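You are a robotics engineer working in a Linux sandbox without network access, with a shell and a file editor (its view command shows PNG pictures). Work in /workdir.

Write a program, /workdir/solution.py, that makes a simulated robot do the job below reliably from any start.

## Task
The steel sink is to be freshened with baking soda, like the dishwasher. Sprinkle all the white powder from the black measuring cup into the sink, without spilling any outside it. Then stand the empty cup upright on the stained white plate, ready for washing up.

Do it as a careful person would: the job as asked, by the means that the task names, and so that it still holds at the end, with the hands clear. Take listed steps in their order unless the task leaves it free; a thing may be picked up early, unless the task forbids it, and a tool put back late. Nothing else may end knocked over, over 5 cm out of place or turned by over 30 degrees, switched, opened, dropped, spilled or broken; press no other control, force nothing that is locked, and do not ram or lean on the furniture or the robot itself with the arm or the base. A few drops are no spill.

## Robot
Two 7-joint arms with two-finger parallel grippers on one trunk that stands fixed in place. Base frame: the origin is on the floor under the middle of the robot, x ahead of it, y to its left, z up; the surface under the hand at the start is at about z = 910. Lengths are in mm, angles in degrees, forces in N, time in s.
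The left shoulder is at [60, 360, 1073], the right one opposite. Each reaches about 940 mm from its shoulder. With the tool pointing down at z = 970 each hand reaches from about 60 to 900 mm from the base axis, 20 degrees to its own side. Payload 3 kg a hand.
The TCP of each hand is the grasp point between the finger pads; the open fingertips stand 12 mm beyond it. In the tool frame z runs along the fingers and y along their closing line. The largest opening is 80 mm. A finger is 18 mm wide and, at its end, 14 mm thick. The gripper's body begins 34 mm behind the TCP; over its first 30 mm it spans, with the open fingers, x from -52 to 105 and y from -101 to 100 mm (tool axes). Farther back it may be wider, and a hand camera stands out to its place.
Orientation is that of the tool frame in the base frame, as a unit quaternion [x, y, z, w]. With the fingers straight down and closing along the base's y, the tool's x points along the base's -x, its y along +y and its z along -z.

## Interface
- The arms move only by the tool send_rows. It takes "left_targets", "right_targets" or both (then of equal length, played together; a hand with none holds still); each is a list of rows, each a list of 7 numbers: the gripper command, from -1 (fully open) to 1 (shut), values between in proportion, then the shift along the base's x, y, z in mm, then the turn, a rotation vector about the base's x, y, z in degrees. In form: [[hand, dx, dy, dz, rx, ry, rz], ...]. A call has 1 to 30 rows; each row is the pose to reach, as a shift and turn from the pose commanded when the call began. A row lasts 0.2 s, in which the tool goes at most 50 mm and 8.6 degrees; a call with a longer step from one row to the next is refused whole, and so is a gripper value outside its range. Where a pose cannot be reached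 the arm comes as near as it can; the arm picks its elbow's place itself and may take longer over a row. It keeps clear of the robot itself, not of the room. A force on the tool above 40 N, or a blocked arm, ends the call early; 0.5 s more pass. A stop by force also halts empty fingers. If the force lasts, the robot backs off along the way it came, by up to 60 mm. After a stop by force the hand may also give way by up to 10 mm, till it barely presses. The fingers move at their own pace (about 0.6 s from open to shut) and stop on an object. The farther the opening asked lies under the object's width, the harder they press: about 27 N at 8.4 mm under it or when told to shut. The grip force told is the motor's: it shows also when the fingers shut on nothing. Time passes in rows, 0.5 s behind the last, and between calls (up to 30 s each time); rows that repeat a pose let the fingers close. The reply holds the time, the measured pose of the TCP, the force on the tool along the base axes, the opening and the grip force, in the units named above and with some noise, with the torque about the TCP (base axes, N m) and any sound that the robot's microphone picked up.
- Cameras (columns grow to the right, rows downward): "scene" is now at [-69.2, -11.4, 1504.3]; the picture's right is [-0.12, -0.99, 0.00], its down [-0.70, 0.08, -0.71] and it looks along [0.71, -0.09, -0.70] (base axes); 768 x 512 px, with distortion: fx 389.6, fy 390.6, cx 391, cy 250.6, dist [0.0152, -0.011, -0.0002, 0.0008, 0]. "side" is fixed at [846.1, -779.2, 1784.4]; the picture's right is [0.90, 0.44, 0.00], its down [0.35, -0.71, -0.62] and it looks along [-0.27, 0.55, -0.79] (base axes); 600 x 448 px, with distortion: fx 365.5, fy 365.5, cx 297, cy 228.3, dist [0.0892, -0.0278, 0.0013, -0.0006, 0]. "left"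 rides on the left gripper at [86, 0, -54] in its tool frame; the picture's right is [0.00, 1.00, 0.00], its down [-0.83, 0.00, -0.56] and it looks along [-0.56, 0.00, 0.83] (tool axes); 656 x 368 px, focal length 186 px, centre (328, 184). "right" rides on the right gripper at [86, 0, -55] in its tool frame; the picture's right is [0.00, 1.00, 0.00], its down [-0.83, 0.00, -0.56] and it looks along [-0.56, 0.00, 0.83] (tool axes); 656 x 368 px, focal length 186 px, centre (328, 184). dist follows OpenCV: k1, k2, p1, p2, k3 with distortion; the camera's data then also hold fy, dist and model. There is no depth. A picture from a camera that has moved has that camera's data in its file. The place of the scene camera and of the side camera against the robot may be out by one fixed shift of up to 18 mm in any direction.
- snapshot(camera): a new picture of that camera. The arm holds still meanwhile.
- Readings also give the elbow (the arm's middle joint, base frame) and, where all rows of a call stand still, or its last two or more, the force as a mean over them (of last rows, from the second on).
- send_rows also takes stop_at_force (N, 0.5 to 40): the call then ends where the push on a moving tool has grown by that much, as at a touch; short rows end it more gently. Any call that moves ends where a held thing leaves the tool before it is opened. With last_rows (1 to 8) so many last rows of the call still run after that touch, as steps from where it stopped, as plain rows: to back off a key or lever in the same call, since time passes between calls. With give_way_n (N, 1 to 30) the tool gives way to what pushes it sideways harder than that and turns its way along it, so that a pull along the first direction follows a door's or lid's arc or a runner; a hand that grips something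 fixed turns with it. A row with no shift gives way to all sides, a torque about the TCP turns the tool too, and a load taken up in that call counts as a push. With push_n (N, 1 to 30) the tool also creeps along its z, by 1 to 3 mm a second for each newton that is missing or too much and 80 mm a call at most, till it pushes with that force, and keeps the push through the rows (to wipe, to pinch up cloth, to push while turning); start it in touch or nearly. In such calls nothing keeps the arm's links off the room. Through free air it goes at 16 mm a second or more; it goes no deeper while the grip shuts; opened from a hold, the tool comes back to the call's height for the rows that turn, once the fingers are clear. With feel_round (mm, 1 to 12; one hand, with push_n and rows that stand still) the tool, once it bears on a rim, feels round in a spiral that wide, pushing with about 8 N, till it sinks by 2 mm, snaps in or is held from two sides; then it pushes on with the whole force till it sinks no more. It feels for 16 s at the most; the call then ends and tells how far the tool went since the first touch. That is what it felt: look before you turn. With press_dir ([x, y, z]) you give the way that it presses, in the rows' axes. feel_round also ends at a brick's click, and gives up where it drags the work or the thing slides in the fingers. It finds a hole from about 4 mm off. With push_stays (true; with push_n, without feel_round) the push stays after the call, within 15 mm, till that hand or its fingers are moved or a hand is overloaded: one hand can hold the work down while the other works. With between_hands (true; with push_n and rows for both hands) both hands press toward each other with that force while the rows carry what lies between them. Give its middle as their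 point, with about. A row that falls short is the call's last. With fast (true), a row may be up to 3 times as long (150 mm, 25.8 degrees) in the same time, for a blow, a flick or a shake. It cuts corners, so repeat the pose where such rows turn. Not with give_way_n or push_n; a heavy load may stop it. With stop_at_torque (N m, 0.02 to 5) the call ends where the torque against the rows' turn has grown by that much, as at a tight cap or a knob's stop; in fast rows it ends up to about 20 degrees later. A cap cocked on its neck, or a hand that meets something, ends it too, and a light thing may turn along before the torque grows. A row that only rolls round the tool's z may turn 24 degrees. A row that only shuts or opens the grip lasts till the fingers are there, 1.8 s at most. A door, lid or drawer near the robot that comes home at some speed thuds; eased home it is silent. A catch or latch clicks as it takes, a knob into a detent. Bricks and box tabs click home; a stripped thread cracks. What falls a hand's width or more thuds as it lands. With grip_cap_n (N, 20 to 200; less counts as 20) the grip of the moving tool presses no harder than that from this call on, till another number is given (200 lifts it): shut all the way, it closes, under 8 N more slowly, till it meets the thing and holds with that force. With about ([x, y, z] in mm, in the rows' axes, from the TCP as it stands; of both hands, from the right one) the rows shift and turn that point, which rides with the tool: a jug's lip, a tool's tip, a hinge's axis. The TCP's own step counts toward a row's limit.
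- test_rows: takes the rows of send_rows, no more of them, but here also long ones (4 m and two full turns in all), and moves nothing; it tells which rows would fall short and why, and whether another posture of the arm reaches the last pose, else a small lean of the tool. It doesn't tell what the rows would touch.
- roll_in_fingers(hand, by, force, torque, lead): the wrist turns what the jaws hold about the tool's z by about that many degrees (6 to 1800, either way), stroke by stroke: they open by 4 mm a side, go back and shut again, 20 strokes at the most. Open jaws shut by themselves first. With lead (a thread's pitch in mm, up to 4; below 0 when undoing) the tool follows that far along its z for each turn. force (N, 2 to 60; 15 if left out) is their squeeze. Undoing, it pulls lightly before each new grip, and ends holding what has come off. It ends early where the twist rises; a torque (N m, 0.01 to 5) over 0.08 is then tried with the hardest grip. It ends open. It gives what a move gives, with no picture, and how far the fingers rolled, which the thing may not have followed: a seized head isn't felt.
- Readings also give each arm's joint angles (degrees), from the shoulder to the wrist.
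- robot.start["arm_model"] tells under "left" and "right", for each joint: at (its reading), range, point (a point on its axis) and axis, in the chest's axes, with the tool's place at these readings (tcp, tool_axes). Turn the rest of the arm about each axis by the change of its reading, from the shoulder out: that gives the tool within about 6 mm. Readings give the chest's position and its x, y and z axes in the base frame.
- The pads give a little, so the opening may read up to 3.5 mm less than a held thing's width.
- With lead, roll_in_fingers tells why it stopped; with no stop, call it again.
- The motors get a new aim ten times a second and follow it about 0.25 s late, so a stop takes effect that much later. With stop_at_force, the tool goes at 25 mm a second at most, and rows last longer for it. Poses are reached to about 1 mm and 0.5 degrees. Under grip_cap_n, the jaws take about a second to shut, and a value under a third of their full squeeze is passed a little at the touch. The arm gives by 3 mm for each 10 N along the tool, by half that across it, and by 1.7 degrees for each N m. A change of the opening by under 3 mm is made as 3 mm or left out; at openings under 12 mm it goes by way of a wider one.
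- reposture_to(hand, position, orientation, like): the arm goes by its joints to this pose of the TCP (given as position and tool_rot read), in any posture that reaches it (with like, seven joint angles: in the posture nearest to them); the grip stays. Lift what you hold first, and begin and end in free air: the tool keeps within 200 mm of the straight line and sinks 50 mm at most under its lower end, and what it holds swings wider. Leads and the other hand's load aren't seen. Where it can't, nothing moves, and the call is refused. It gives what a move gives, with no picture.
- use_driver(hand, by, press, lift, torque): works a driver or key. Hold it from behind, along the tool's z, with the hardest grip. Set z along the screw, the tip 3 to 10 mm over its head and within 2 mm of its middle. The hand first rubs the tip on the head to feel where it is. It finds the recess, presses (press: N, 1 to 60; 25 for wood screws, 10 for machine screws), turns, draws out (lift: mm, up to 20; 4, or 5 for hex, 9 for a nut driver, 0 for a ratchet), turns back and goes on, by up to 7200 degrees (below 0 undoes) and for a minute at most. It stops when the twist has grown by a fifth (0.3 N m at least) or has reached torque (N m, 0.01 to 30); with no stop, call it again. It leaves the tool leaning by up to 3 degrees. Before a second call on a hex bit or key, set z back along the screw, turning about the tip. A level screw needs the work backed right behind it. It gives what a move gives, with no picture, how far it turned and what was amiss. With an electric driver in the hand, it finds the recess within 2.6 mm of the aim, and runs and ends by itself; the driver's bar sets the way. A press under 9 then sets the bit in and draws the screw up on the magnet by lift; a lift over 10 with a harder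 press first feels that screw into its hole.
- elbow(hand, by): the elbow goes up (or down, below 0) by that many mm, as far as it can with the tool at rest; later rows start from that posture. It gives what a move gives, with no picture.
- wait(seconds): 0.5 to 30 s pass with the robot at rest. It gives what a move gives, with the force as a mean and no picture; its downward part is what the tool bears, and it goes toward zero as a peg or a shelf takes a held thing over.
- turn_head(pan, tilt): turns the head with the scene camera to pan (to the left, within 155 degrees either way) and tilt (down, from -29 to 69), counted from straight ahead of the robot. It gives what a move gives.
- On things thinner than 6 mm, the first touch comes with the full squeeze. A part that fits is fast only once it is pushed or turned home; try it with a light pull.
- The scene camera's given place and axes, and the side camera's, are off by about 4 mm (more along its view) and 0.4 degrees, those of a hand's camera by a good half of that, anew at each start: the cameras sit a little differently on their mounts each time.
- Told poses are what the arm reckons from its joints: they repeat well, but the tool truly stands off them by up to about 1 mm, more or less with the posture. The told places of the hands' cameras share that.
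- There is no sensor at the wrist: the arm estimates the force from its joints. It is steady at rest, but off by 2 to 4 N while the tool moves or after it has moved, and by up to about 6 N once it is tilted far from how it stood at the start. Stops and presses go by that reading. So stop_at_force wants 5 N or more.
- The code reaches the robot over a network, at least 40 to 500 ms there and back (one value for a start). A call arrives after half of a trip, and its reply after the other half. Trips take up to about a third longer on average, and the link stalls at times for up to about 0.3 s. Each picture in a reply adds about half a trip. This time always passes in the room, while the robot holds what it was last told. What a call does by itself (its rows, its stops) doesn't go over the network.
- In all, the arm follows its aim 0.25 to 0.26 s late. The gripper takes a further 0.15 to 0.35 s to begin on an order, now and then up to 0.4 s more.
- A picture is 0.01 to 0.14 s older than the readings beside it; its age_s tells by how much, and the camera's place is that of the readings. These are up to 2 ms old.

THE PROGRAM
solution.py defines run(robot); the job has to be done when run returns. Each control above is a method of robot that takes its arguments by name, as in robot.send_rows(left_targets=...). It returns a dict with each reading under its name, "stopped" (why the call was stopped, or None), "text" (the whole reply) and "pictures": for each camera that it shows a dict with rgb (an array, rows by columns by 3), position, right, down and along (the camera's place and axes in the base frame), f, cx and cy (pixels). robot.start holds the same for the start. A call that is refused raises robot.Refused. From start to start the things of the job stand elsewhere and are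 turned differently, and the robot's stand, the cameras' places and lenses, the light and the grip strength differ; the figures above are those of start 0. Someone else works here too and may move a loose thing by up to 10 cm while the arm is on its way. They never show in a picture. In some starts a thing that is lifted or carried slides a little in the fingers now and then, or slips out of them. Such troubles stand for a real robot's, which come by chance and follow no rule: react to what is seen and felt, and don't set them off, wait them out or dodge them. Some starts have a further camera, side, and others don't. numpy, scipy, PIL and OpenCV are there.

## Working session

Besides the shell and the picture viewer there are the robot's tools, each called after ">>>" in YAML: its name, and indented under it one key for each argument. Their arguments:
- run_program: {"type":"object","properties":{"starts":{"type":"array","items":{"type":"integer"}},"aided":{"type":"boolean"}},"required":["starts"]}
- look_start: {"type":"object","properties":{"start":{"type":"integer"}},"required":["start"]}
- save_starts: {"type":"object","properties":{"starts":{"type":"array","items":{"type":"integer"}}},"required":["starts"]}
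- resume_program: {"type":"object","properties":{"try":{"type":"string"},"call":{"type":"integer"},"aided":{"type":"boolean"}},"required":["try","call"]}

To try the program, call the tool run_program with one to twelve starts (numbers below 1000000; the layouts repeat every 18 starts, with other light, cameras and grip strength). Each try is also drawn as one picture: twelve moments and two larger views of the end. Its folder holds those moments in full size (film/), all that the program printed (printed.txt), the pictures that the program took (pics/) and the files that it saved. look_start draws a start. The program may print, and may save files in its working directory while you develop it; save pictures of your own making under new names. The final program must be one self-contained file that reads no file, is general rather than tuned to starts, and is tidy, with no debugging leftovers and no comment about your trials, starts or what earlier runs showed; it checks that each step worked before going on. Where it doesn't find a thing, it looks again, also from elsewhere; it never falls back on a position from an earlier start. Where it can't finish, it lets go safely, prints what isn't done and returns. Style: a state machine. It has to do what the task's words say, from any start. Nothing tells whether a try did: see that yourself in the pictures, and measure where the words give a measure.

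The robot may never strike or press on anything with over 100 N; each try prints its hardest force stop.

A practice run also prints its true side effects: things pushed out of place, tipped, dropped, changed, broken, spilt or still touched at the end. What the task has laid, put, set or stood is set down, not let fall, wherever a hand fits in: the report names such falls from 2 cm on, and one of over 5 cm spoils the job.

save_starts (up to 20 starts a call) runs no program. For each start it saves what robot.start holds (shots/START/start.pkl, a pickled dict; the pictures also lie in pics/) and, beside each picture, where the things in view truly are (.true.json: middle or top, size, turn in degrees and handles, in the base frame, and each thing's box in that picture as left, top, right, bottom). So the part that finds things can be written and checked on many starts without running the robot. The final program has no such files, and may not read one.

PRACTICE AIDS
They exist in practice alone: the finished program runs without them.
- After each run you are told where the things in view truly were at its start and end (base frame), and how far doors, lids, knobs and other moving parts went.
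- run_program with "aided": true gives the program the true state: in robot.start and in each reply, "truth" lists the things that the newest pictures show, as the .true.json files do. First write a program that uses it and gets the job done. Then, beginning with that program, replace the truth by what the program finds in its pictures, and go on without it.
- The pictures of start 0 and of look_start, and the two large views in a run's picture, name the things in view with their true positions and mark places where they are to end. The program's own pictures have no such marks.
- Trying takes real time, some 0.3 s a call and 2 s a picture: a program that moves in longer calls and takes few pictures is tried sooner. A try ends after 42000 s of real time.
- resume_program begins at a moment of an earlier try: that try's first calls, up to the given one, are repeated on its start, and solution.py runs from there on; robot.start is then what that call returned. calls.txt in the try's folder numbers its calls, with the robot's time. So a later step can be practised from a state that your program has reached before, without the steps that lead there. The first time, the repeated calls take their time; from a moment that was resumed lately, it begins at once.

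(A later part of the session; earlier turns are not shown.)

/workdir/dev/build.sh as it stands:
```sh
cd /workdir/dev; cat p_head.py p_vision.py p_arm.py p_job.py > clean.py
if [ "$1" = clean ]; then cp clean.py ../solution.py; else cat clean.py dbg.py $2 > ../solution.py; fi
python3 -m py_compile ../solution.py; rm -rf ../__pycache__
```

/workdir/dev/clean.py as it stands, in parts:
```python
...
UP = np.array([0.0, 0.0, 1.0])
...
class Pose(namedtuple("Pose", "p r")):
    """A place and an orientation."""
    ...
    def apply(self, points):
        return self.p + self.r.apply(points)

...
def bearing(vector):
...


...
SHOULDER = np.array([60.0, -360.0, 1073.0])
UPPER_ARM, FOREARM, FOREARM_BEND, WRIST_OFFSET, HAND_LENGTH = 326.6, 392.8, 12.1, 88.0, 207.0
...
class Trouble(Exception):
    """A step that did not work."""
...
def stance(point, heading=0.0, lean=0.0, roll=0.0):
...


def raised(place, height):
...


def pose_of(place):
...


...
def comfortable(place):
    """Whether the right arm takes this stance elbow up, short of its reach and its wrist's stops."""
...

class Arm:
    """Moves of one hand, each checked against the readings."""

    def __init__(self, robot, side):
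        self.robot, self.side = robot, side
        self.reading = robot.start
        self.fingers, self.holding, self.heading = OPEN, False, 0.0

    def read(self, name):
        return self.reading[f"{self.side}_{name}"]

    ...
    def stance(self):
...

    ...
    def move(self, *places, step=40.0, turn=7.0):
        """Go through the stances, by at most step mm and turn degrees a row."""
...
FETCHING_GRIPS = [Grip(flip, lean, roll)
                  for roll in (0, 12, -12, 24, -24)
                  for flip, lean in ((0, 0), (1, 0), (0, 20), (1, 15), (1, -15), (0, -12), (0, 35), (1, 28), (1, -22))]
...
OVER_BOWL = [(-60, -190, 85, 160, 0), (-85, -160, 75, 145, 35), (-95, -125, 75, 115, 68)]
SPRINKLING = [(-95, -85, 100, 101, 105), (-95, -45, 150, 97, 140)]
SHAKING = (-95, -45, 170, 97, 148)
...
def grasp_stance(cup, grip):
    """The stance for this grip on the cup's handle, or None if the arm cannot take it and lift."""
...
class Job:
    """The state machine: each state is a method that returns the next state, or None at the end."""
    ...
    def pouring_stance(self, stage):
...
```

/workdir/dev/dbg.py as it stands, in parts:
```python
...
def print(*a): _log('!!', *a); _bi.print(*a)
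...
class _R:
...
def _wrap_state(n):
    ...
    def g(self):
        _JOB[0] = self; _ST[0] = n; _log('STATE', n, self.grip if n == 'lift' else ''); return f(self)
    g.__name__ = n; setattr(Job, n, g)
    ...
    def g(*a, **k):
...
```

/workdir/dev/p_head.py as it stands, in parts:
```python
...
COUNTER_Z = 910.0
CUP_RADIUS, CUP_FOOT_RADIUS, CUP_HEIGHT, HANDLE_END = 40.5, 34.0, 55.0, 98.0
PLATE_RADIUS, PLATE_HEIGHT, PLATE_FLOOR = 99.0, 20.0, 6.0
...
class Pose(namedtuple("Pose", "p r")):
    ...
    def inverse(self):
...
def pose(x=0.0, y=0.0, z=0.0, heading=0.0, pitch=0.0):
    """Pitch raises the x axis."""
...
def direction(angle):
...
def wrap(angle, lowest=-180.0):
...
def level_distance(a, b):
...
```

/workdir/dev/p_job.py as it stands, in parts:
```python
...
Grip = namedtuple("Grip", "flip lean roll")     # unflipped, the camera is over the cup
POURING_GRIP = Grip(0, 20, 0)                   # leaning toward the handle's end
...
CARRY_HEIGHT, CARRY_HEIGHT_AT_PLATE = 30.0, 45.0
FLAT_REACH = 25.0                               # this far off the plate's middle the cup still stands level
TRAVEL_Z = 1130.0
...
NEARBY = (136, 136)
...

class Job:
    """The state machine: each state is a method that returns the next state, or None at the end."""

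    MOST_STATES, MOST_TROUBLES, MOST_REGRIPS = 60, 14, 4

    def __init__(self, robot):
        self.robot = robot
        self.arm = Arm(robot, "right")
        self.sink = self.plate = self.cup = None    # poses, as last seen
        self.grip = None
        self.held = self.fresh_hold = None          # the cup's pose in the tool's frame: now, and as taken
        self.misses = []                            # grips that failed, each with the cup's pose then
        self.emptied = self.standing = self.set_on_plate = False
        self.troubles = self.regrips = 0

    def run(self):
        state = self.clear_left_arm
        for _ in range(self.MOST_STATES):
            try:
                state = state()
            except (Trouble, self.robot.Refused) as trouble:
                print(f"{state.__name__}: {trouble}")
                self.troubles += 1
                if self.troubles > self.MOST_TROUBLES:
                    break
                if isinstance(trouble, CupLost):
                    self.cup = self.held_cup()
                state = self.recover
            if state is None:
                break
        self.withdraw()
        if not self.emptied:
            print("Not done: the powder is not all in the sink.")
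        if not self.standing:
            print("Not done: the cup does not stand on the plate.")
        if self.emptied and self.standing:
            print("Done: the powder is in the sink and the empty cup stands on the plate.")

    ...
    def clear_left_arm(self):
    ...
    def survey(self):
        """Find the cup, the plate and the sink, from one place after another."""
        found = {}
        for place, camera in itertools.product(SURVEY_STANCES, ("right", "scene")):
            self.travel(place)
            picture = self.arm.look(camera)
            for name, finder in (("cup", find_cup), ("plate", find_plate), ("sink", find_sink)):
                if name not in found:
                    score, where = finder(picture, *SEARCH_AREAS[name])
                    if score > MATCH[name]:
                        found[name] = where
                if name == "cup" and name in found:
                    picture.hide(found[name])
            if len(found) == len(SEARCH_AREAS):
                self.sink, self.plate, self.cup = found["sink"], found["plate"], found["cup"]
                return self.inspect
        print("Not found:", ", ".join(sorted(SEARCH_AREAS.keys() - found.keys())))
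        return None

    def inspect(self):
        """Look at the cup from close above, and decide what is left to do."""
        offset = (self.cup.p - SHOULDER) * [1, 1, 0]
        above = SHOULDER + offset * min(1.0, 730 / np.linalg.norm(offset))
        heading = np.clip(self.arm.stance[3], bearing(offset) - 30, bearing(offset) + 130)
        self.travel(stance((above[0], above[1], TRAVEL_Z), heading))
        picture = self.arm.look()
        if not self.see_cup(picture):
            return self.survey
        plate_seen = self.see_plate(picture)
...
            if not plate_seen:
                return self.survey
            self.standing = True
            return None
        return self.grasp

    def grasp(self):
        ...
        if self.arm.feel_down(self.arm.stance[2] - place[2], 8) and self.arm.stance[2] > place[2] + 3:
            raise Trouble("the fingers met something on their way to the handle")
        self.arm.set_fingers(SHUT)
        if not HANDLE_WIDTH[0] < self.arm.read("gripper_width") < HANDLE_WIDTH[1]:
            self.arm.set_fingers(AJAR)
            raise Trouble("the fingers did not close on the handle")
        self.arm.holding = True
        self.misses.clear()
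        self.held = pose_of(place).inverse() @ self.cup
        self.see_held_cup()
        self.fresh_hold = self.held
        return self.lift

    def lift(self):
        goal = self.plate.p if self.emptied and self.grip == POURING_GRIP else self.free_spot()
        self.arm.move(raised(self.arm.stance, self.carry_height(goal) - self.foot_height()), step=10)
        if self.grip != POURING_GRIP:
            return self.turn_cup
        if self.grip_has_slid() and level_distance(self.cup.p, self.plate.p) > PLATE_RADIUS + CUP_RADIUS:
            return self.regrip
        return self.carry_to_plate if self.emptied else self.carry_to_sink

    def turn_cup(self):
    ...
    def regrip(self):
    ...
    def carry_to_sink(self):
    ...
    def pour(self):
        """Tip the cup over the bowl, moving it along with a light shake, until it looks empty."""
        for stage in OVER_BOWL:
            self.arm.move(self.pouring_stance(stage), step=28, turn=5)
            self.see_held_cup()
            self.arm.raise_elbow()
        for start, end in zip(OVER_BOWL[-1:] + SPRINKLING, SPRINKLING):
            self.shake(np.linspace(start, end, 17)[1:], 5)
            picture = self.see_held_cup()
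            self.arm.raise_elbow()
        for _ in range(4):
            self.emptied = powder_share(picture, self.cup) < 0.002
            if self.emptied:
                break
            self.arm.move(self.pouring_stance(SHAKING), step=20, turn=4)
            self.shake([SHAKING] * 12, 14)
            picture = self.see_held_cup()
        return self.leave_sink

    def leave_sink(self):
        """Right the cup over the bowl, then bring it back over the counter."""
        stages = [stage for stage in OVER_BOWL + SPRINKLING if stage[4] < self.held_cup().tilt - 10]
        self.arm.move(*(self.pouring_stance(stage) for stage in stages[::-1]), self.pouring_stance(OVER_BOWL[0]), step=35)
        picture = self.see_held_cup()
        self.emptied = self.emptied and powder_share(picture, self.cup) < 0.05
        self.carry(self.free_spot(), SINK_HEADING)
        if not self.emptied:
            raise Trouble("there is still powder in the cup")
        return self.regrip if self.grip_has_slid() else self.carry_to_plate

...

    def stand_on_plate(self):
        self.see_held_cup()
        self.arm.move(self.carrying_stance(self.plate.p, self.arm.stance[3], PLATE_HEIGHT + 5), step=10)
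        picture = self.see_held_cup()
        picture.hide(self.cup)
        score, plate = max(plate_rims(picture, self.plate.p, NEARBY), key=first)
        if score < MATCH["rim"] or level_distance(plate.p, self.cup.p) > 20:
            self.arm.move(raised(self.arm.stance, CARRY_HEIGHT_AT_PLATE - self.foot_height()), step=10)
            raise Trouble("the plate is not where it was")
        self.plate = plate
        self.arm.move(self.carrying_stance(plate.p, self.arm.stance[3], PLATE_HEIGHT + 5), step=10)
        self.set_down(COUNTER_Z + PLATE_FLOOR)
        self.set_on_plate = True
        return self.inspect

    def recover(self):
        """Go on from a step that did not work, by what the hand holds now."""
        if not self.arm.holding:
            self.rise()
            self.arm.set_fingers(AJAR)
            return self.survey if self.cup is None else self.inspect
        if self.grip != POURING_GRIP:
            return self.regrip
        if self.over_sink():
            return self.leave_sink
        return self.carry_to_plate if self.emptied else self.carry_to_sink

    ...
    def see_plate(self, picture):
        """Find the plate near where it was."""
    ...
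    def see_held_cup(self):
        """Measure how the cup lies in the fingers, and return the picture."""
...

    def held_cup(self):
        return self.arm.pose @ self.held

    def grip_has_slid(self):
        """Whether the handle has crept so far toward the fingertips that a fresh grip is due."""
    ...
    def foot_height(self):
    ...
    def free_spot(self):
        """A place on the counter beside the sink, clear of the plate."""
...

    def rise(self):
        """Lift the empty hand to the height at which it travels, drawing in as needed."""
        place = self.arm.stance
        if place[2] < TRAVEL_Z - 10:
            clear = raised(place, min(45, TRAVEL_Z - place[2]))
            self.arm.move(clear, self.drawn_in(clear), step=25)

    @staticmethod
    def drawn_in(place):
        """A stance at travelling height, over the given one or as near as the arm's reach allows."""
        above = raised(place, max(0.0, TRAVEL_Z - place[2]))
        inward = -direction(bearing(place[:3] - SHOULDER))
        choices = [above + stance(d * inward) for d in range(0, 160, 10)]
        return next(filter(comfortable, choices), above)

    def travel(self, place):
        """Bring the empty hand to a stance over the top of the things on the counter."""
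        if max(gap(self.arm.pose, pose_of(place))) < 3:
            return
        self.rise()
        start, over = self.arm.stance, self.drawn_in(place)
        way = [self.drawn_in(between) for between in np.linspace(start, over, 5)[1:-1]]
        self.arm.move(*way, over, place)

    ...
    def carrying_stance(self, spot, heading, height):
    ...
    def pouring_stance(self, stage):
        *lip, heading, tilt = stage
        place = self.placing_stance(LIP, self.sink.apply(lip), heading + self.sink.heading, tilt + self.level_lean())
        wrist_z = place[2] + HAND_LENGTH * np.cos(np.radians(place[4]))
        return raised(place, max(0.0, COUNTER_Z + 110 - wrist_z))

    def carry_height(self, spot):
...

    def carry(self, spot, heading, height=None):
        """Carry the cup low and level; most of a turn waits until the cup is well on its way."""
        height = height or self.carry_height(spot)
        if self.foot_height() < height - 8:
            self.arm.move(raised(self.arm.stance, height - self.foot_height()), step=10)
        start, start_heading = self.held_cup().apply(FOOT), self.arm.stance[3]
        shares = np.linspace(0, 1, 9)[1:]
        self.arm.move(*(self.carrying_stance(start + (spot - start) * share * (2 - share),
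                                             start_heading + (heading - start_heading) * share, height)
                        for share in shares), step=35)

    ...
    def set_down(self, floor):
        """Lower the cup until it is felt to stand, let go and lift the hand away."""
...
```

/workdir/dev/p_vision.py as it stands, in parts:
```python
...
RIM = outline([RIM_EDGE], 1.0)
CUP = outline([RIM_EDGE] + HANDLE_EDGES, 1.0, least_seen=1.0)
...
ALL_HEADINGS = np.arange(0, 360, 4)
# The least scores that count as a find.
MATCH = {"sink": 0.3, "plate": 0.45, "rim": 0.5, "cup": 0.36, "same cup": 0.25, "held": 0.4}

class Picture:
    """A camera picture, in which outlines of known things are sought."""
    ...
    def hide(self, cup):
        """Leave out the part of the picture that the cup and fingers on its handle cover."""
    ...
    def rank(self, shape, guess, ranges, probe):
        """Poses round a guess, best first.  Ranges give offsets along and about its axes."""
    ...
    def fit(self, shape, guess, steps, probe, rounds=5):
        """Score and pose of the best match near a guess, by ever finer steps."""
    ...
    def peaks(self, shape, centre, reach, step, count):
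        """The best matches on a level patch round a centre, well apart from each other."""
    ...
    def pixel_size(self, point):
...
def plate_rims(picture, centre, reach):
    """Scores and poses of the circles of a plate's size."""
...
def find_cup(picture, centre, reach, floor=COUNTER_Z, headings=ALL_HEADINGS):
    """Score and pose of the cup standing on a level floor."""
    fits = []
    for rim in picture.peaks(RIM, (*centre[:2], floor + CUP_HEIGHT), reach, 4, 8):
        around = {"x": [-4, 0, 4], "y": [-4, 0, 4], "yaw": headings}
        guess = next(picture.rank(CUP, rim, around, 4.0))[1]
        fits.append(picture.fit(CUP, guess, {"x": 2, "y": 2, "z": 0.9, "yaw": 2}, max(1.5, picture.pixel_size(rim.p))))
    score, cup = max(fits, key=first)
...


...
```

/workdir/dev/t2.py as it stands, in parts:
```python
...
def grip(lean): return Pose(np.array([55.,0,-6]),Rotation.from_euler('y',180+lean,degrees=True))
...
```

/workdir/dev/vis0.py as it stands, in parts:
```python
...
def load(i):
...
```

View /workdir/pics/a.png

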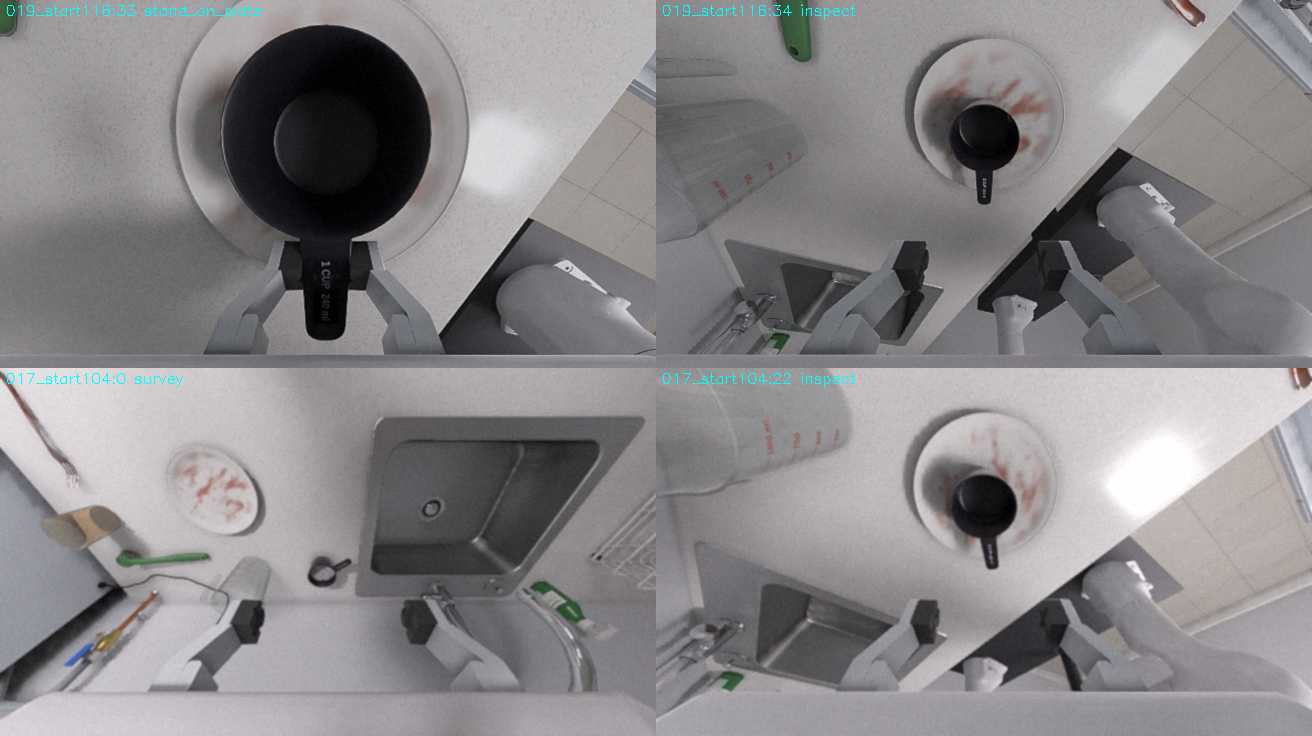

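```bash
cd /workdir/dev && python3 - <<'E'
s=open('p_vision.py').read()
s=s.replace('"rim": 0.5, ','')
open('p_vision.py','w').write(s)
s=open('p_job.py').read()
def rep(a,b,n=1):
    global s
    assert s.count(a)==n,(a,s.count(a))
    s=s.replace(a,b)
rep("FLAT_REACH = 25.0","FLAT_REACH = 35.0")
rep("MOST_STATES, MOST_TROUBLES, MOST_REGRIPS = 60, 14, 4","MOST_STATES, MOST_TROUBLES, MOST_REGRIPS, MOST_POURS = 90, 14, 4, 2")
rep("""        self.emptied = self.standing = self.set_on_plate = False
        self.troubles = self.regrips = 0
""","""        self.emptied = self.set_on_plate = self.standing = self.plate_doubted = False
        self.troubles = self.regrips = self.pours = 0
""")
rep("""                self.sink, self.plate, self.cup = found["sink"], found["plate"], found["cup"]
                return self.inspect
""","""                self.sink, self.plate, self.cup = found["sink"], found["plate"], found["cup"]
                self.standing = self.cup_is_placed()
                return None if self.standing else self.inspect
""")
rep("""        plate_seen = self.see_plate(picture)
        if self.set_on_plate and level_distance(self.cup.p, self.plate.p) < FLAT_REACH:
            if not plate_seen:
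                return self.survey
            self.standing = True
            return None
        return self.grasp
""","""        if not self.see_plate(picture) and self.set_on_plate:
            return self.survey
        self.standing = self.cup_is_placed()
        return None if self.standing else self.grasp
""")
rep("""        self.held = pose_of(place).inverse() @ self.cup
        self.see_held_cup()
        self.fresh_hold = self.held
        return self.lift

    def lift(self):
        goal = self.plate.p if self.emptied and self.grip == POURING_GRIP else self.free_spot()
        self.arm.move(raised(self.arm.stance, self.carry_height(goal) - self.foot_height()), step=10)
        if self.grip != POURING_GRIP:
            return self.turn_cup
        if self.grip_has_slid() and level_distance(self.cup.p, self.plate.p) > PLATE_RADIUS + CUP_RADIUS:
            return self.regrip
        return self.carry_to_plate if self.emptied else self.carry_to_sink
""","""        self.held = pose_of(place).inverse() @ self.cup
        return self.lift if self.grip == POURING_GRIP else self.turn_cup

    def lift(self):
        self.see_held_cup()
        self.fresh_hold = self.held
        self.lift_to(self.carry_height(self.plate.p if self.pouring_is_over() else self.free_spot()))
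        if self.grip_has_slid() and level_distance(self.cup.p, self.plate.p) > PLATE_RADIUS + CUP_RADIUS:
            return self.regrip
        return self.carry_to_plate if self.pouring_is_over() else self.carry_to_sink
""")
rep("""            picture = self.see_held_cup()
        return self.leave_sink
""","""            picture = self.see_held_cup()
        self.pours += 1
        return self.leave_sink
""")
rep("""        if not self.emptied:
            raise Trouble("there is still powder in the cup")
""","""        if not self.pouring_is_over():
            raise Trouble("there is still powder in the cup")
""")
a=s.index("    def stand_on_plate(self):"); b=s.index("    def recover(self):")
s=s[:a]+'''    def stand_on_plate(self):
        """Set the cup down; if the plate's rim does not show round it, first look from the side once more."""
        self.see_held_cup()
        self.arm.move(self.carrying_stance(self.plate.p, self.arm.stance[3], PLATE_HEIGHT + 5), step=10)
        picture = self.see_held_cup()
        picture.hide(self.cup)
        rim = max(plate_rims(picture, self.plate.p, NEARBY), key=first)[1]
        self.plate_doubted = level_distance(rim.p, self.cup.p) > 25 and not self.plate_doubted
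        if self.plate_doubted:
            raise Trouble("the plate does not show under the cup")
        self.set_down(COUNTER_Z + PLATE_FLOOR)
        self.set_on_plate = True
        return self.inspect

'''+s[b:]
rep("        return self.carry_to_plate if self.emptied else self.carry_to_sink\n","        return self.carry_to_plate if self.pouring_is_over() else self.carry_to_sink\n")
rep("""    def held_cup(self):
""","""    def cup_is_placed(self):
        return self.set_on_plate and level_distance(self.cup.p, self.plate.p) < FLAT_REACH

    def pouring_is_over(self):
        return self.emptied or self.pours >= self.MOST_POURS

    def held_cup(self):
""")
rep("""        if self.foot_height() < height - 8:
            self.arm.move(raised(self.arm.stance, height - self.foot_height()), step=10)
        start,""","""        self.lift_to(height)
        start,""")
rep("""    def carry(self, spot""","""    def lift_to(self, height):
        \"\"\"Raise the held cup straight up if its foot is well below this height.\"\"\"
        if self.foot_height() < height - 8:
            self.arm.move(raised(self.arm.stance, height - self.foot_height()), step=10)

    def carry(self, spot""")
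open('p_job.py','w').write(s)
s=open('dbg.py').read()
s=s.replace("self.grip if n == 'lift' else ''","self.grip if n in ('lift', 'turn_cup') else ''")
open('dbg.py','w').write(s)
E
bash build.sh
cat > t15.py <<'E'
import sys,glob,pickle,numpy as np
from multiprocessing import Pool
exec(open('p_head.py').read()+open('p_vision.py').read())
def truecup(t):
    t=t['measuring cup']; c=np.array(t['centre'],float); a=t['yaw']
    p=c-29.5*direction(a); return pose(p[0],p[1],c[2]+27,a)
def work(d):
    s=pickle.load(open(d+'/shots.pkl','rb'))[0]; c=truecup(s['truth']); P=Picture(s['cam']); r={}
    G=[next(P.rank(CUP,rim,{"x": [-4, 0, 4], "y": [-4, 0, 4], "yaw": ALL_HEADINGS},4.0))[1] for rim in P.peaks(RIM,(640,-200,965),(300,500),4,8)]
    for k in (1,1.3,1.6):
        F=[P.fit(CUP,g,{"x": 2, "y": 2, "z": 0.9, "yaw": 2},max(1.5,k*P.pixel_size(g.p))) for g in G]
        r[k]=(max([sc for sc,p in F if level_distance(p.p,c.p)<15]+[0]),max([sc for sc,p in F if level_distance(p.p,c.p)>60]+[0]))
    return d.split('/')[-1],r
ds=[d for d in sorted(glob.glob('/workdir/runs/0*')) if d.split('/')[-1][:3] in sys.argv[1:]]
with Pool(2) as p: R=p.map(work,ds)
for k in (1,1.3,1.6): print(k,'true',sorted(round(r[k][0],2) for n,r in R)[:5],'false',sorted(round(r[k][1],2) for n,r in R)[-5:])
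E
python3 t15.py 014 016 017 019
```

```text
1 true [0.4, 0.43, 0.47, 0.48, 0.48] false [0.28, 0.29, 0.3, 0.3, 0.32]
1.3 true [0.48, 0.51, 0.55, 0.55, 0.56] false [0.33, 0.34, 0.35, 0.35, 0.36]
1.6 true [0.55, 0.57, 0.6, 0.6, 0.61] false [0.37, 0.38, 0.39, 0.4, 0.4]
```

```bash
cd /workdir/dev && sed -i 's/{"x": 2, "y": 2, "z": 0.9, "yaw": 2}, max(1.5, picture.pixel_size(rim.p))))/{"x": 2, "y": 2, "z": 0.9, "yaw": 2}, 1.6 * max(1, picture.pixel_size(rim.p))))/' p_vision.py && grep -n "1.6 \*" p_vision.py && cat > t16.py <<'E'
import sys,glob,pickle,numpy as np
from multiprocessing import Pool
exec(open('p_head.py').read()+open('p_vision.py').read())
def truecup(t):
    t=t['measuring cup']; c=np.array(t['centre'],float); a=t['yaw']
    p=c-29.5*direction(a); return pose(p[0],p[1],c[2]+27,a)
def work(d):
    out=[]
    for i,s in enumerate(pickle.load(open(d+'/shots.pkl','rb'))):
        if s['holding'] or s['tag'] not in('inspect','survey') or ('start16' in d and i>3): continue
        c=truecup(s['truth']); P=Picture(s['cam']); a=(c.p,(136,136)) if s['tag']=='inspect' else ((640,-200),(300,500))
        sc,p=find_cup(P,*a,c.p[2]-55); P.hide(c); f=find_cup(P,*a)[0]
        out.append((s['tag'],d.split('/')[-1][4:],i,round(sc,2),round(f,2),round(level_distance(p.p,c.p),1),round(abs(wrap(p.heading-c.heading)),1)))
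    return out
ds=[d for d in sorted(glob.glob('/workdir/runs/0*')) if d.split('/')[-1][:3] in sys.argv[1:]]
with Pool(2) as p: R=sum(p.map(work,ds),[])
for t in('survey','inspect'):
    r=[x for x in R if x[0]==t]
    print(t,len(r),'true',sorted(x[3] for x in r)[:5],'false',sorted(x[4] for x in r)[-5:],'err',sorted(x[5] for x in r)[-3:],'herr',sorted(x[6] for x in r)[-3:])
E
python3 t16.py 014 016 017 019
```

```text
170:        fits.append(picture.fit(CUP, guess, {"x": 2, "y": 2, "z": 0.9, "yaw": 2}, 1.6 * max(1, picture.pixel_size(rim.p))))
survey 30 true [0.55, 0.57, 0.6, 0.61, 0.61] false [0.27, 0.27, 0.28, 0.28, 0.29] err [5.8, 6.3, 6.4] herr [1.0, 1.2, 1.5]
inspect 80 true [0.55, 0.55, 0.57, 0.59, 0.6] false [0.37, 0.37, 0.37, 0.39, 0.41] err [8.1, 9.6, 9.8] herr [1.3, 1.5, 1.5]
```

```bash
cd /workdir/dev && python3 - <<'E'
s=open('p_vision.py').read()
s=s.replace('"cup": 0.36','"cup": 0.47')
s=s.replace('''        fits.append(picture.fit(CUP, guess, {"x": 2, "y": 2, "z": 0.9, "yaw": 2}, 1.6 * max(1, picture.pixel_size(rim.p))))
''','''        probe = 1.6 * max(1.0, picture.pixel_size(rim.p))
        fits.append(picture.fit(CUP, guess, {"x": 2, "y": 2, "z": 0.9, "yaw": 2}, probe))
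''')
open('p_vision.py','w').write(s)
E
bash build.sh dbg x3.py
```

```text
(no output)
```

>>> run_program:
  starts: [119]
  aided: true

```text
start 119: the program ran to its end; ended at 177 s after 89 calls; force stops 0; side effects: none; picture: runs/020_start119/film.png
truly, at the start (base frame, mm): measuring cup middle [643.0, -86.0, 938.0], turned -118.0 degrees; sink bowl middle [647.0, 285.0, 752.0], turned -90.0 degrees; used side plate middle [453.0, -363.0, 920.0], turned -57.0 degrees; tap spout middle [802.0, 285.0, 1182.0], turned to 0.0 degrees (shut 0.0, open 60.0); tap lever middle [880.0, 225.0, 982.0], turned to 0.0 degrees (shut 0.0, open 40.0); measuring jug middle [800.0, -315.0, 982.0], turned -90.0 degrees; dishwasher plug middle [938.0, -420.0, 1130.0], turned -90.0 degrees
truly, at the end (base frame, mm): measuring cup middle [445.0, -343.0, 944.0], turned 111.0 degrees; sink bowl middle [647.0, 285.0, 752.0], turned -90.0 degrees; used side plate middle [453.0, -363.0, 920.0], turned -57.0 degrees; used fork middle [450.0, -650.0, 921.0], turned 0.0 degrees; top drawer middle [577.0, -444.0, 787.0], slid to 0.0 (shut 0.0, open 475.0); used tumbler middle [630.0, -650.0, 956.0], turned -90.0 degrees; measuring jug middle [800.0, -315.0, 982.0], turned -90.0 degrees; dish brush middle [750.0, -550.0, 930.0], turned -90.0 degrees
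truly, parts that move: tap spout turns from 0 (shut) to 60 (open) degrees: 0 at the start, 0 to 0 on the way, 0 at the end; tap lever turns from 0 (shut) to 40 (open) degrees: 0 at the start, 0 to 0 on the way, 0 at the end; top drawer slides from 0 (shut) to 475 (open) mm: 0 at the start, 0 to 0 on the way, 0 at the end; second drawer slides from 0 (shut) to 475 (open) mm: 0 at the start, 0 to 0 on the way, 0 at the end
grasp: the cup is not where it was
turn_cup: the cup slipped out of the fingers
stand_on_plate: the plate does not show under the cup
Done: the powder is in the sink and the empty cup stands on the plate.
```

```bash
cd /workdir/dev; python3 sm.py 020
```

```text
020_start119 Sig!igT!igTiglcPvps!psi. held 0.64 cup 0.48 ring 0.75 pw [0.0, 0.0] ez 1286 grip 45 ihz (-8, -1)
```

```bash
cd /workdir/dev && cat > t17.py <<'E'
exec(open('clean.py').read())
import collections
miss=collections.Counter(); n=0
for x in range(400,921,65):
  for y in (-320,-200,-100,0,60):
    for h in range(0,360,15):
        c=pose(x,y,965,h); n+=1
        if not any(grasp_stance(c,g) is not None for g in [POURING_GRIP]+FETCHING_GRIPS): miss[(x,y)]+=1
print(n,dict(miss))
class R: start={}
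j=Job(R()); j.grip=POURING_GRIP
j.held=Pose(GRIP_POINT,Rotation.from_euler("XYZ",[0,200,0],degrees=True)).inverse()
for sx in (647,697,747):
  for sy in (235,285,335):
    j.sink=pose(sx,sy,910)
    out=[]
    for st in OVER_BOWL+SPRINKLING+[SHAKING]:
        p=j.pouring_stance(st); z=pose_of(p).r.apply(UP)
        out.append('%d%s'%(np.linalg.norm(p[:3]-HAND_LENGTH*z-SHOULDER),'' if comfortable(p) else '!'))
    print(sx,sy,*out)
E
python3 t17.py
```

```text
1080 {(790, 0): 2, (790, 60): 6, (855, -200): 1, (855, -100): 5, (855, 0): 14, (855, 60): 15, (920, -320): 11, (920, -200): 14, (920, -100): 15, (920, 0): 18, (920, 60): 24}
647 235 603 678 667 608 605 608
647 285 642 712 695 633 631 635
647 335 682 748 726 661 660 664
697 235 635 714 708 653 649 651
697 285 672 747 735 676 673 677
697 335 711 781 764 702 701 704
747 235 669 752 750 698 693 696
747 285 704 783 775 720 716 719
747 335 741 816! 803! 745 742 745
```

```bash
cd /workdir/dev && python3 - <<'E'
s=open('p_job.py').read()
a=s.index("    @staticmethod\n    def drawn_in"); b=s.index("    def travel(self, place):")
s=s[:a]+s[b:]
s=s.replace("self.drawn_in(","overhead(")
s=s.replace('''class Job:
''','''def overhead(place):
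    """A stance at travelling height, over the given one or as near as the arm's reach allows."""
    return within_reach(raised(place, max(0.0, TRAVEL_Z - place[2])), 150)


class Job:
''')
s=s.replace("        return raised(place, max(0.0, COUNTER_Z + 110 - wrist_z))","        return within_reach(raised(place, max(0.0, COUNTER_Z + 110 - wrist_z)), 40)")
open('p_job.py','w').write(s)
s=open('p_arm.py').read()
s=s.replace('''class Arm:
''','''def within_reach(place, most):
    """The stance, drawn toward the shoulder by as little as makes it comfortable, up to most mm."""
    inward = -direction(bearing(place[:3] - SHOULDER))
    return next(filter(comfortable, (place + stance(way * inward) for way in range(0, most + 1, 10))), place)


class Arm:
''')
open('p_arm.py','w').write(s)
E
bash build.sh; python3 t17.py | tail -3; sed -n '/^# -* job/,/    def pour(/p' clean.py
```

```text
747 235 669 752 750 698 693 696
747 285 704 783 775 720 716 719
747 335 741 787 784 745 742 745
# --------------------------------------------------------------------------------- job

Grip = namedtuple("Grip", "flip lean roll")     # unflipped, the camera is over the cup
POURING_GRIP = Grip(0, 20, 0)                   # leaning toward the handle's end
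FETCHING_GRIPS = [Grip(flip, lean, roll)
                  for roll in (0, 12, -12, 24, -24)
                  for flip, lean in ((0, 0), (1, 0), (0, 20), (1, 15), (1, -15), (0, -12), (0, 35), (1, 28), (1, -22))]
GRIP_POINT = np.array([55.0, 0.0, -2.5])        # in the cup's frame
FOOT = np.array([0.0, 0.0, -CUP_HEIGHT])
LIP = np.array([-CUP_RADIUS, 0.0, 0.0])
CARRY_HEIGHT, CARRY_HEIGHT_AT_PLATE = 30.0, 45.0
FLAT_REACH = 35.0                               # this far off the plate's middle the cup still stands level
TRAVEL_Z = 1130.0
SINK_HEADING = 160.0

# The cup's lip from the middle of the bowl (x, y, z), the handle's heading and the cup's tilt.
# The powder runs from about 70 degrees on; the hand stays in front of the tap.
OVER_BOWL = [(-60, -190, 85, 160, 0), (-85, -160, 75, 145, 35), (-95, -125, 75, 115, 68)]
SPRINKLING = [(-95, -85, 100, 101, 105), (-95, -45, 150, 97, 140)]
SHAKING = (-95, -45, 170, 97, 148)

SEARCH_AREAS = {"cup": ((640, -200), (300, 500)),           # middle and half sizes
                "plate": ((600, -300), (270, 450)),
                "sink": ((700, 150), (300, 500))}
NEARBY = (136, 136)
SURVEY_STANCES = [stance((520, -120, 1300)), stance((520, -330, 1280), 0, -10), stance((480, 0, 1330), 30)]


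def grasp_stance(cup, grip):
    """The stance for this grip on the cup's handle, or None if the arm cannot take it and lift."""
    turn = Rotation.from_euler("XYZ", [grip.roll, 180 + grip.lean, 180 * grip.flip], degrees=True)
    tool = cup @ Pose(GRIP_POINT, turn)
    place = stance_of(tool, bearing(tool.p - SHOULDER) + 45)
    return place if comfortable(place) and comfortable(raised(place, 45)) else None


def overhead(place):
    """A stance at travelling height, over the given one or as near as the arm's reach allows."""
    return within_reach(raised(place, max(0.0, TRAVEL_Z - place[2])), 150)


class Job:
    """The state machine: each state is a method that returns the next state, or None at the end."""

    MOST_STATES, MOST_TROUBLES, MOST_REGRIPS, MOST_POURS = 90, 14, 4, 2

    def __init__(self, robot):
        self.robot = robot
        self.arm = Arm(robot, "right")
        self.sink = self.plate = self.cup = None    # poses, as last seen
        self.grip = None
        self.held = self.fresh_hold = None          # the cup's pose in the tool's frame: now, and as taken
        self.misses = []                            # grips that failed, each with the cup's pose then
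        self.emptied = self.set_on_plate = self.standing = self.plate_doubted = False
        self.troubles = self.regrips = self.pours = 0

    def run(self):
        state = self.clear_left_arm
        for _ in range(self.MOST_STATES):
            try:
                state = state()
            except (Trouble, self.robot.Refused) as trouble:
                print(f"{state.__name__}: {trouble}")
                self.troubles += 1
                if self.troubles > self.MOST_TROUBLES:
                    break
                if isinstance(trouble, CupLost):
                    self.cup = self.held_cup()
                state = self.recover
            if state is None:
                break
        self.withdraw()
        if not self.emptied:
            print("Not done: the powder is not all in the sink.")
        if not self.standing:
            print("Not done: the cup does not stand on the plate.")
        if self.emptied and self.standing:
            print("Done: the powder is in the sink and the empty cup stands on the plate.")

    # ---- states

    def clear_left_arm(self):
        left = Arm(self.robot, "left")
        left.move(stance((400, left.stance[1], 1300)), stance((300, 560, 1300)), step=48)
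        self.arm.take(left.reading)
        return self.survey

    def survey(self):
        """Find the cup, the plate and the sink, from one place after another."""
        found = {}
        for place, camera in itertools.product(SURVEY_STANCES, ("right", "scene")):
            self.travel(place)
            picture = self.arm.look(camera)
            for name, finder in (("cup", find_cup), ("plate", find_plate), ("sink", find_sink)):
                if name not in found:
                    score, where = finder(picture, *SEARCH_AREAS[name])
                    if score > MATCH[name]:
                        found[name] = where
                if name == "cup" and name in found:
                    picture.hide(found[name])
            if len(found) == len(SEARCH_AREAS):
                self.sink, self.plate, self.cup = found["sink"], found["plate"], found["cup"]
                self.standing = self.cup_is_placed()
                return None if self.standing else self.inspect
        print("Not found:", ", ".join(sorted(SEARCH_AREAS.keys() - found.keys())))
        return None

    def inspect(self):
        """Look at the cup from close above, and decide what is left to do."""
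        offset = (self.cup.p - SHOULDER) * [1, 1, 0]
        above = SHOULDER + offset * min(1.0, 730 / np.linalg.norm(offset))
        heading = np.clip(self.arm.stance[3], bearing(offset) - 30, bearing(offset) + 130)
        self.travel(stance((above[0], above[1], TRAVEL_Z), heading))
        picture = self.arm.look()
        if not self.see_cup(picture):
            return self.survey
        if not self.see_plate(picture) and self.set_on_plate:
            return self.survey
        self.standing = self.cup_is_placed()
        return None if self.standing else self.grasp

    def grasp(self):
        self.set_on_plate = False
        missed = [grip for grip, cup in self.misses if max(gap(cup, self.cup)) < 12]
        choices = [(grip, grasp_stance(self.cup, grip)) for grip in [POURING_GRIP] + FETCHING_GRIPS
                   if grip not in missed]
        self.grip, place = next((choice for choice in choices if choice[1] is not None), (None, None))
        if place is None:
            print("The cup's handle is out of reach.")
            return None
        self.misses.append((self.grip, self.cup))
        self.arm.fingers = AJAR
        self.travel(raised(place, 45))
        for _ in range(2):
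            planned = self.cup
            seen = self.see_cup(self.arm.look(), MATCH["same cup"], planned.heading + np.array([-4, 0, 4]))
            if not seen or level_distance(self.cup.p, planned.p) > 12:
                raise Trouble("the cup is not where it was")
            place = stance_of(self.cup @ planned.inverse() @ pose_of(place), place[3])
            if self.arm.stance[2] < place[2] + 30:
                break
            self.arm.move(raised(place, 20), step=10)
        self.arm.move(raised(place, 18), step=10)
        if self.arm.feel_down(self.arm.stance[2] - place[2], 8) and self.arm.stance[2] > place[2] + 3:
            raise Trouble("the fingers met something on their way to the handle")
        self.arm.set_fingers(SHUT)
        if not HANDLE_WIDTH[0] < self.arm.read("gripper_width") < HANDLE_WIDTH[1]:
            self.arm.set_fingers(AJAR)
            raise Trouble("the fingers did not close on the handle")
        self.arm.holding = True
        self.misses.clear()
        self.held = pose_of(place).inverse() @ self.cup
        return self.lift if self.grip == POURING_GRIP else self.turn_cup

    def lift(self):
        self.see_held_cup()
        self.fresh_hold = self.held
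        self.lift_to(self.carry_height(self.plate.p if self.pouring_is_over() else self.free_spot()))
        if self.grip_has_slid() and level_distance(self.cup.p, self.plate.p) > PLATE_RADIUS + CUP_RADIUS:
            return self.regrip
        return self.carry_to_plate if self.pouring_is_over() else self.carry_to_sink

    def turn_cup(self):
        """Bring the cup where, and turn it so that, its handle can be taken for pouring."""
        headings = (130, 190) if self.grip.flip == 0 else (-10, 0)
        self.carry(self.free_spot(), float(np.clip(self.arm.stance[3], *headings)))
        self.set_down(COUNTER_Z)
        return self.inspect

    def regrip(self):
        self.regrips += 1
        self.set_down(COUNTER_Z)
        return self.inspect

    def carry_to_sink(self):
        self.carry(self.free_spot(), SINK_HEADING)
        return self.regrip if self.grip_has_slid() else self.pour

    def pour(self):
```

```bash
cd /workdir/dev && python3 - <<'E'
s=open('p_job.py').read()
def rep(a,b):
    global s
    assert s.count(a)==1,a
    s=s.replace(a,b)
rep('''FETCHING_GRIPS = [Grip(flip, lean, roll)
                  for roll in (0, 12, -12, 24, -24)
                  for flip, lean in ((0, 0), (1, 0), (0, 20), (1, 15), (1, -15), (0, -12), (0, 35), (1, 28), (1, -22))]
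''','''FETCHING_GRIPS = [Grip(flip, lean, roll)        # for a handle that is out of that grip's reach
                  for roll in (0, 12, -12, 24, -24)
                  for flip, lean in ((0, 0), (1, 0), (0, 20), (1, 15), (1, -15), (0, -12),
                                     (0, 35), (1, 28), (1, -22))]
''')
rep('''    def clear_left_arm(self):
''','''    def clear_left_arm(self):
        """Park the left hand out of the right arm's way."""
''')
rep('''    def grasp(self):
''','''    def grasp(self):
        """Take the handle with the best grip in reach, looking again twice on the way down."""
''')
rep('''    def lift(self):
''','''    def lift(self):
        """Note how the cup lies in the fingers, lift it and see that it stays so."""
''')
rep('''"""Bring the cup where, and turn it so that, its handle can be taken for pouring."""''','''"""Set the cup down again, placed and turned so that its handle can be taken for pouring."""''')
rep('''    def regrip(self):
''','''    def regrip(self):
        """Set the cup down on the counter, to take it afresh."""
''')
rep('''    def carry_to_sink(self):
''','''    def carry_to_sink(self):
        """Stop beside the sink to check the grip."""
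''')
rep('''        self.arm.move(*(self.pouring_stance(stage) for stage in stages[::-1]), self.pouring_stance(OVER_BOWL[0]), step=35)
''','''        self.arm.move(*map(self.pouring_stance, stages[::-1] + OVER_BOWL[:1]), step=35)
''')
rep('''SEARCH_AREAS = {"cup": ((640, -200), (300, 500)),           # middle and half sizes
''','''# The parts of the counter that are searched, as middle and half sizes.
SEARCH_AREAS = {"cup": ((640, -200), (300, 500)),
''')
open('p_job.py','w').write(s)
E
bash build.sh clean; cd ..; wc -l solution.py; awk 'length>120{print FILENAME": "FNR}' solution.py; python3 -m pyflakes solution.py 2>&1 | head; for w in $(grep -o "^[A-Z_, ]* =" solution.py | tr -d ',='); do [ $(grep -c "\b$w\b" solution.py) -lt 2 ] && echo unused $w; done; grep -n -i "trial\|debug\|truth\|open(" solution.py
```

```text
814 solution.py
python3.13: No module named pyflakes
```

>>> run_program:
  starts: [1000]

```text
start 1000: the program ran to its end; ended at 103 s after 63 calls; force stops 0; side effects: none; picture: runs/021_start1000/film.png
truly, at the start (base frame, mm): measuring cup middle [567.0, -96.0, 938.0], turned 145.0 degrees; sink bowl middle [647.0, 235.0, 752.0], turned -90.0 degrees; used side plate middle [583.0, -451.0, 920.0], turned -95.0 degrees; tap spout middle [802.0, 235.0, 1182.0], turned to 0.0 degrees (shut 0.0, open 60.0); measuring jug middle [800.0, -365.0, 982.0], turned -90.0 degrees; dishwasher plug middle [938.0, -470.0, 1130.0], turned -90.0 degrees
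truly, at the end (base frame, mm): measuring cup middle [564.0, -436.0, 944.0], turned 137.0 degrees; sink bowl middle [647.0, 235.0, 752.0], turned -90.0 degrees; used side plate middle [583.0, -451.0, 920.0], turned -95.0 degrees; measuring jug middle [800.0, -365.0, 982.0], turned -90.0 degrees; used tumbler middle [630.0, -700.0, 956.0], turned -90.0 degrees; dish brush middle [750.0, -600.0, 930.0], turned -90.0 degrees; used fork middle [450.0, -700.0, 921.0], turned 0.0 degrees; top drawer middle [576.0, -494.0, 787.0], slid to 0.0 (shut 0.0, open 475.0); dishwasher plug middle [938.0, -470.0, 1130.0], turned -90.0 degrees; dishwasher cord middle [880.0, -590.0, 944.0]; water valve middle [886.0, -720.0, 1121.0], turned to 0.0 degrees (shut 0.0, open 90.0)
truly, parts that move: tap spout turns from 0 (shut) to 60 (open) degrees: 0 at the start, 0 to 0 on the way, 0 at the end; tap lever turns from 0 (shut) to 40 (open) degrees: 0 at the start, 0 to 0 on the way, 0 at the end; top drawer slides from 0 (shut) to 475 (open) mm: 0 at the start, 0 to 0 on the way, 0 at the end; second drawer slides from 0 (shut) to 475 (open) mm: 0 at the start, 0 to 0 on the way, 0 at the end; water valve turns from 0 (shut) to 90 (open) degrees: 0 at the start, 0 to 0 on the way, 0 at the end
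lift: the cup slipped out of the fingers
Done: the powder is in the sink and the empty cup stands on the plate.
```

View /workdir/runs/021_start1000/film.png

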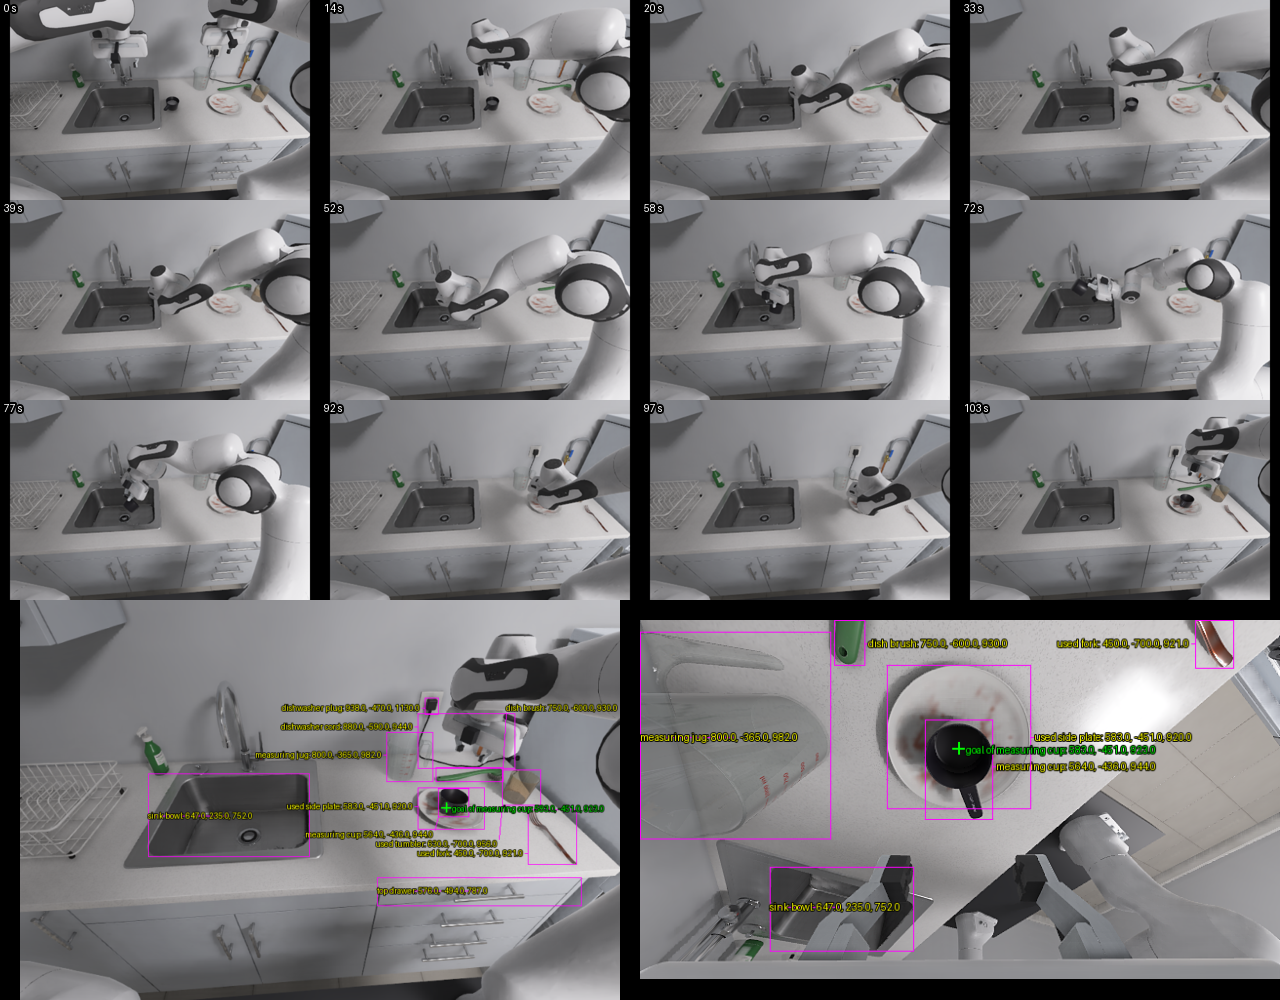

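```bash
cd /workdir/runs/021_start1000; ls . film pics | tr '\n' ' '; python3 -c "
from PIL import Image;import glob
print([Image.open(f).size for f in sorted(glob.glob('film/*.png'))][-3:])"
```

```text
.: calls.txt film film.png pics printed.txt solution.py  film: 00_0s.png 01_14s.png 02_20s.png 03_33s.png 04_39s.png 05_52s.png 06_58s.png 07_72s.png 08_77s.png 09_92s.png 10_97s.png 11_103s.png  pics: 000_left.json 000_left.png 000_right.json 000_right.png 000_scene.json 000_scene.png 000_side.json 000_side.png 004_right.json 004_right.png 006_right.json 006_right.png 010_right.json 010_right.png 013_right.json 013_right.png 018_right.json 018_right.png 024_right.json 024_right.png 026_right.json 026_right.png 029_right.json 029_right.png 034_right.json 034_right.png 036_right.json 036_right.png 038_right.json 038_right.png 041_right.json 041_right.png 044_right.json 044_right.png 048_right.json 048_right.png 051_right.json 051_right.png 055_right.json 055_right.png 060_right.json 060_right.png 063_right.json 063_right.png 066_right.json 066_right.png 069_right.json 069_right.png 071_right.json 071_right.png 079_right.json 079_right.png [(640, 400), (640, 400), (640, 400)]
```

```bash
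cd /workdir/runs/021_start1000/pics; python3 -c "
import cv2,numpy as np
I=[cv2.imread(f'{n:03d}_right.png') for n in (44,48,51,55)]
cv2.imwrite('/workdir/pics/a.png',np.vstack([np.hstack(I[:2]),np.hstack(I[2:])]))"
```

```text
(no output)
```

View /workdir/pics/a.png

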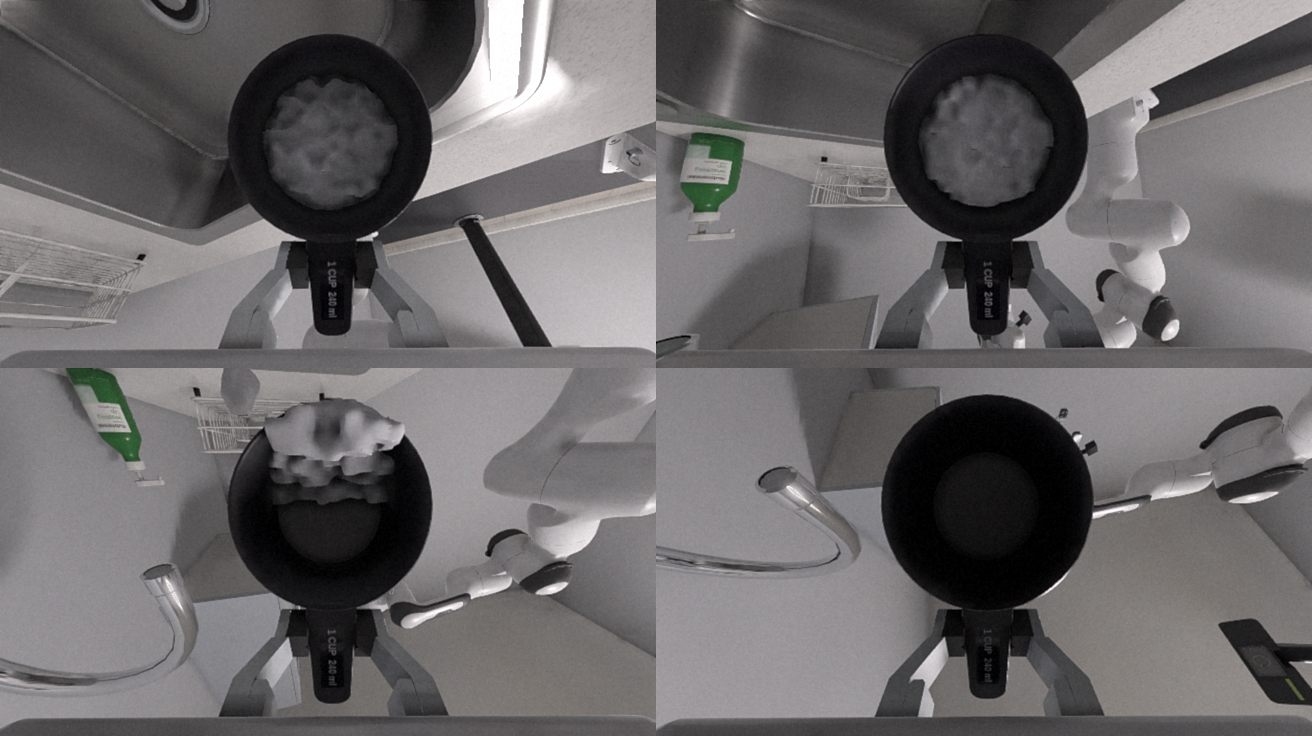

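```bash
cd /workdir/runs/021_start1000/pics; python3 -c "
import cv2,numpy as np
I=[cv2.imread(f'{n:03d}_right.png') for n in (41,60)]
cv2.imwrite('/workdir/pics/a.png',np.hstack(I))"
```

```text
(no output)
```

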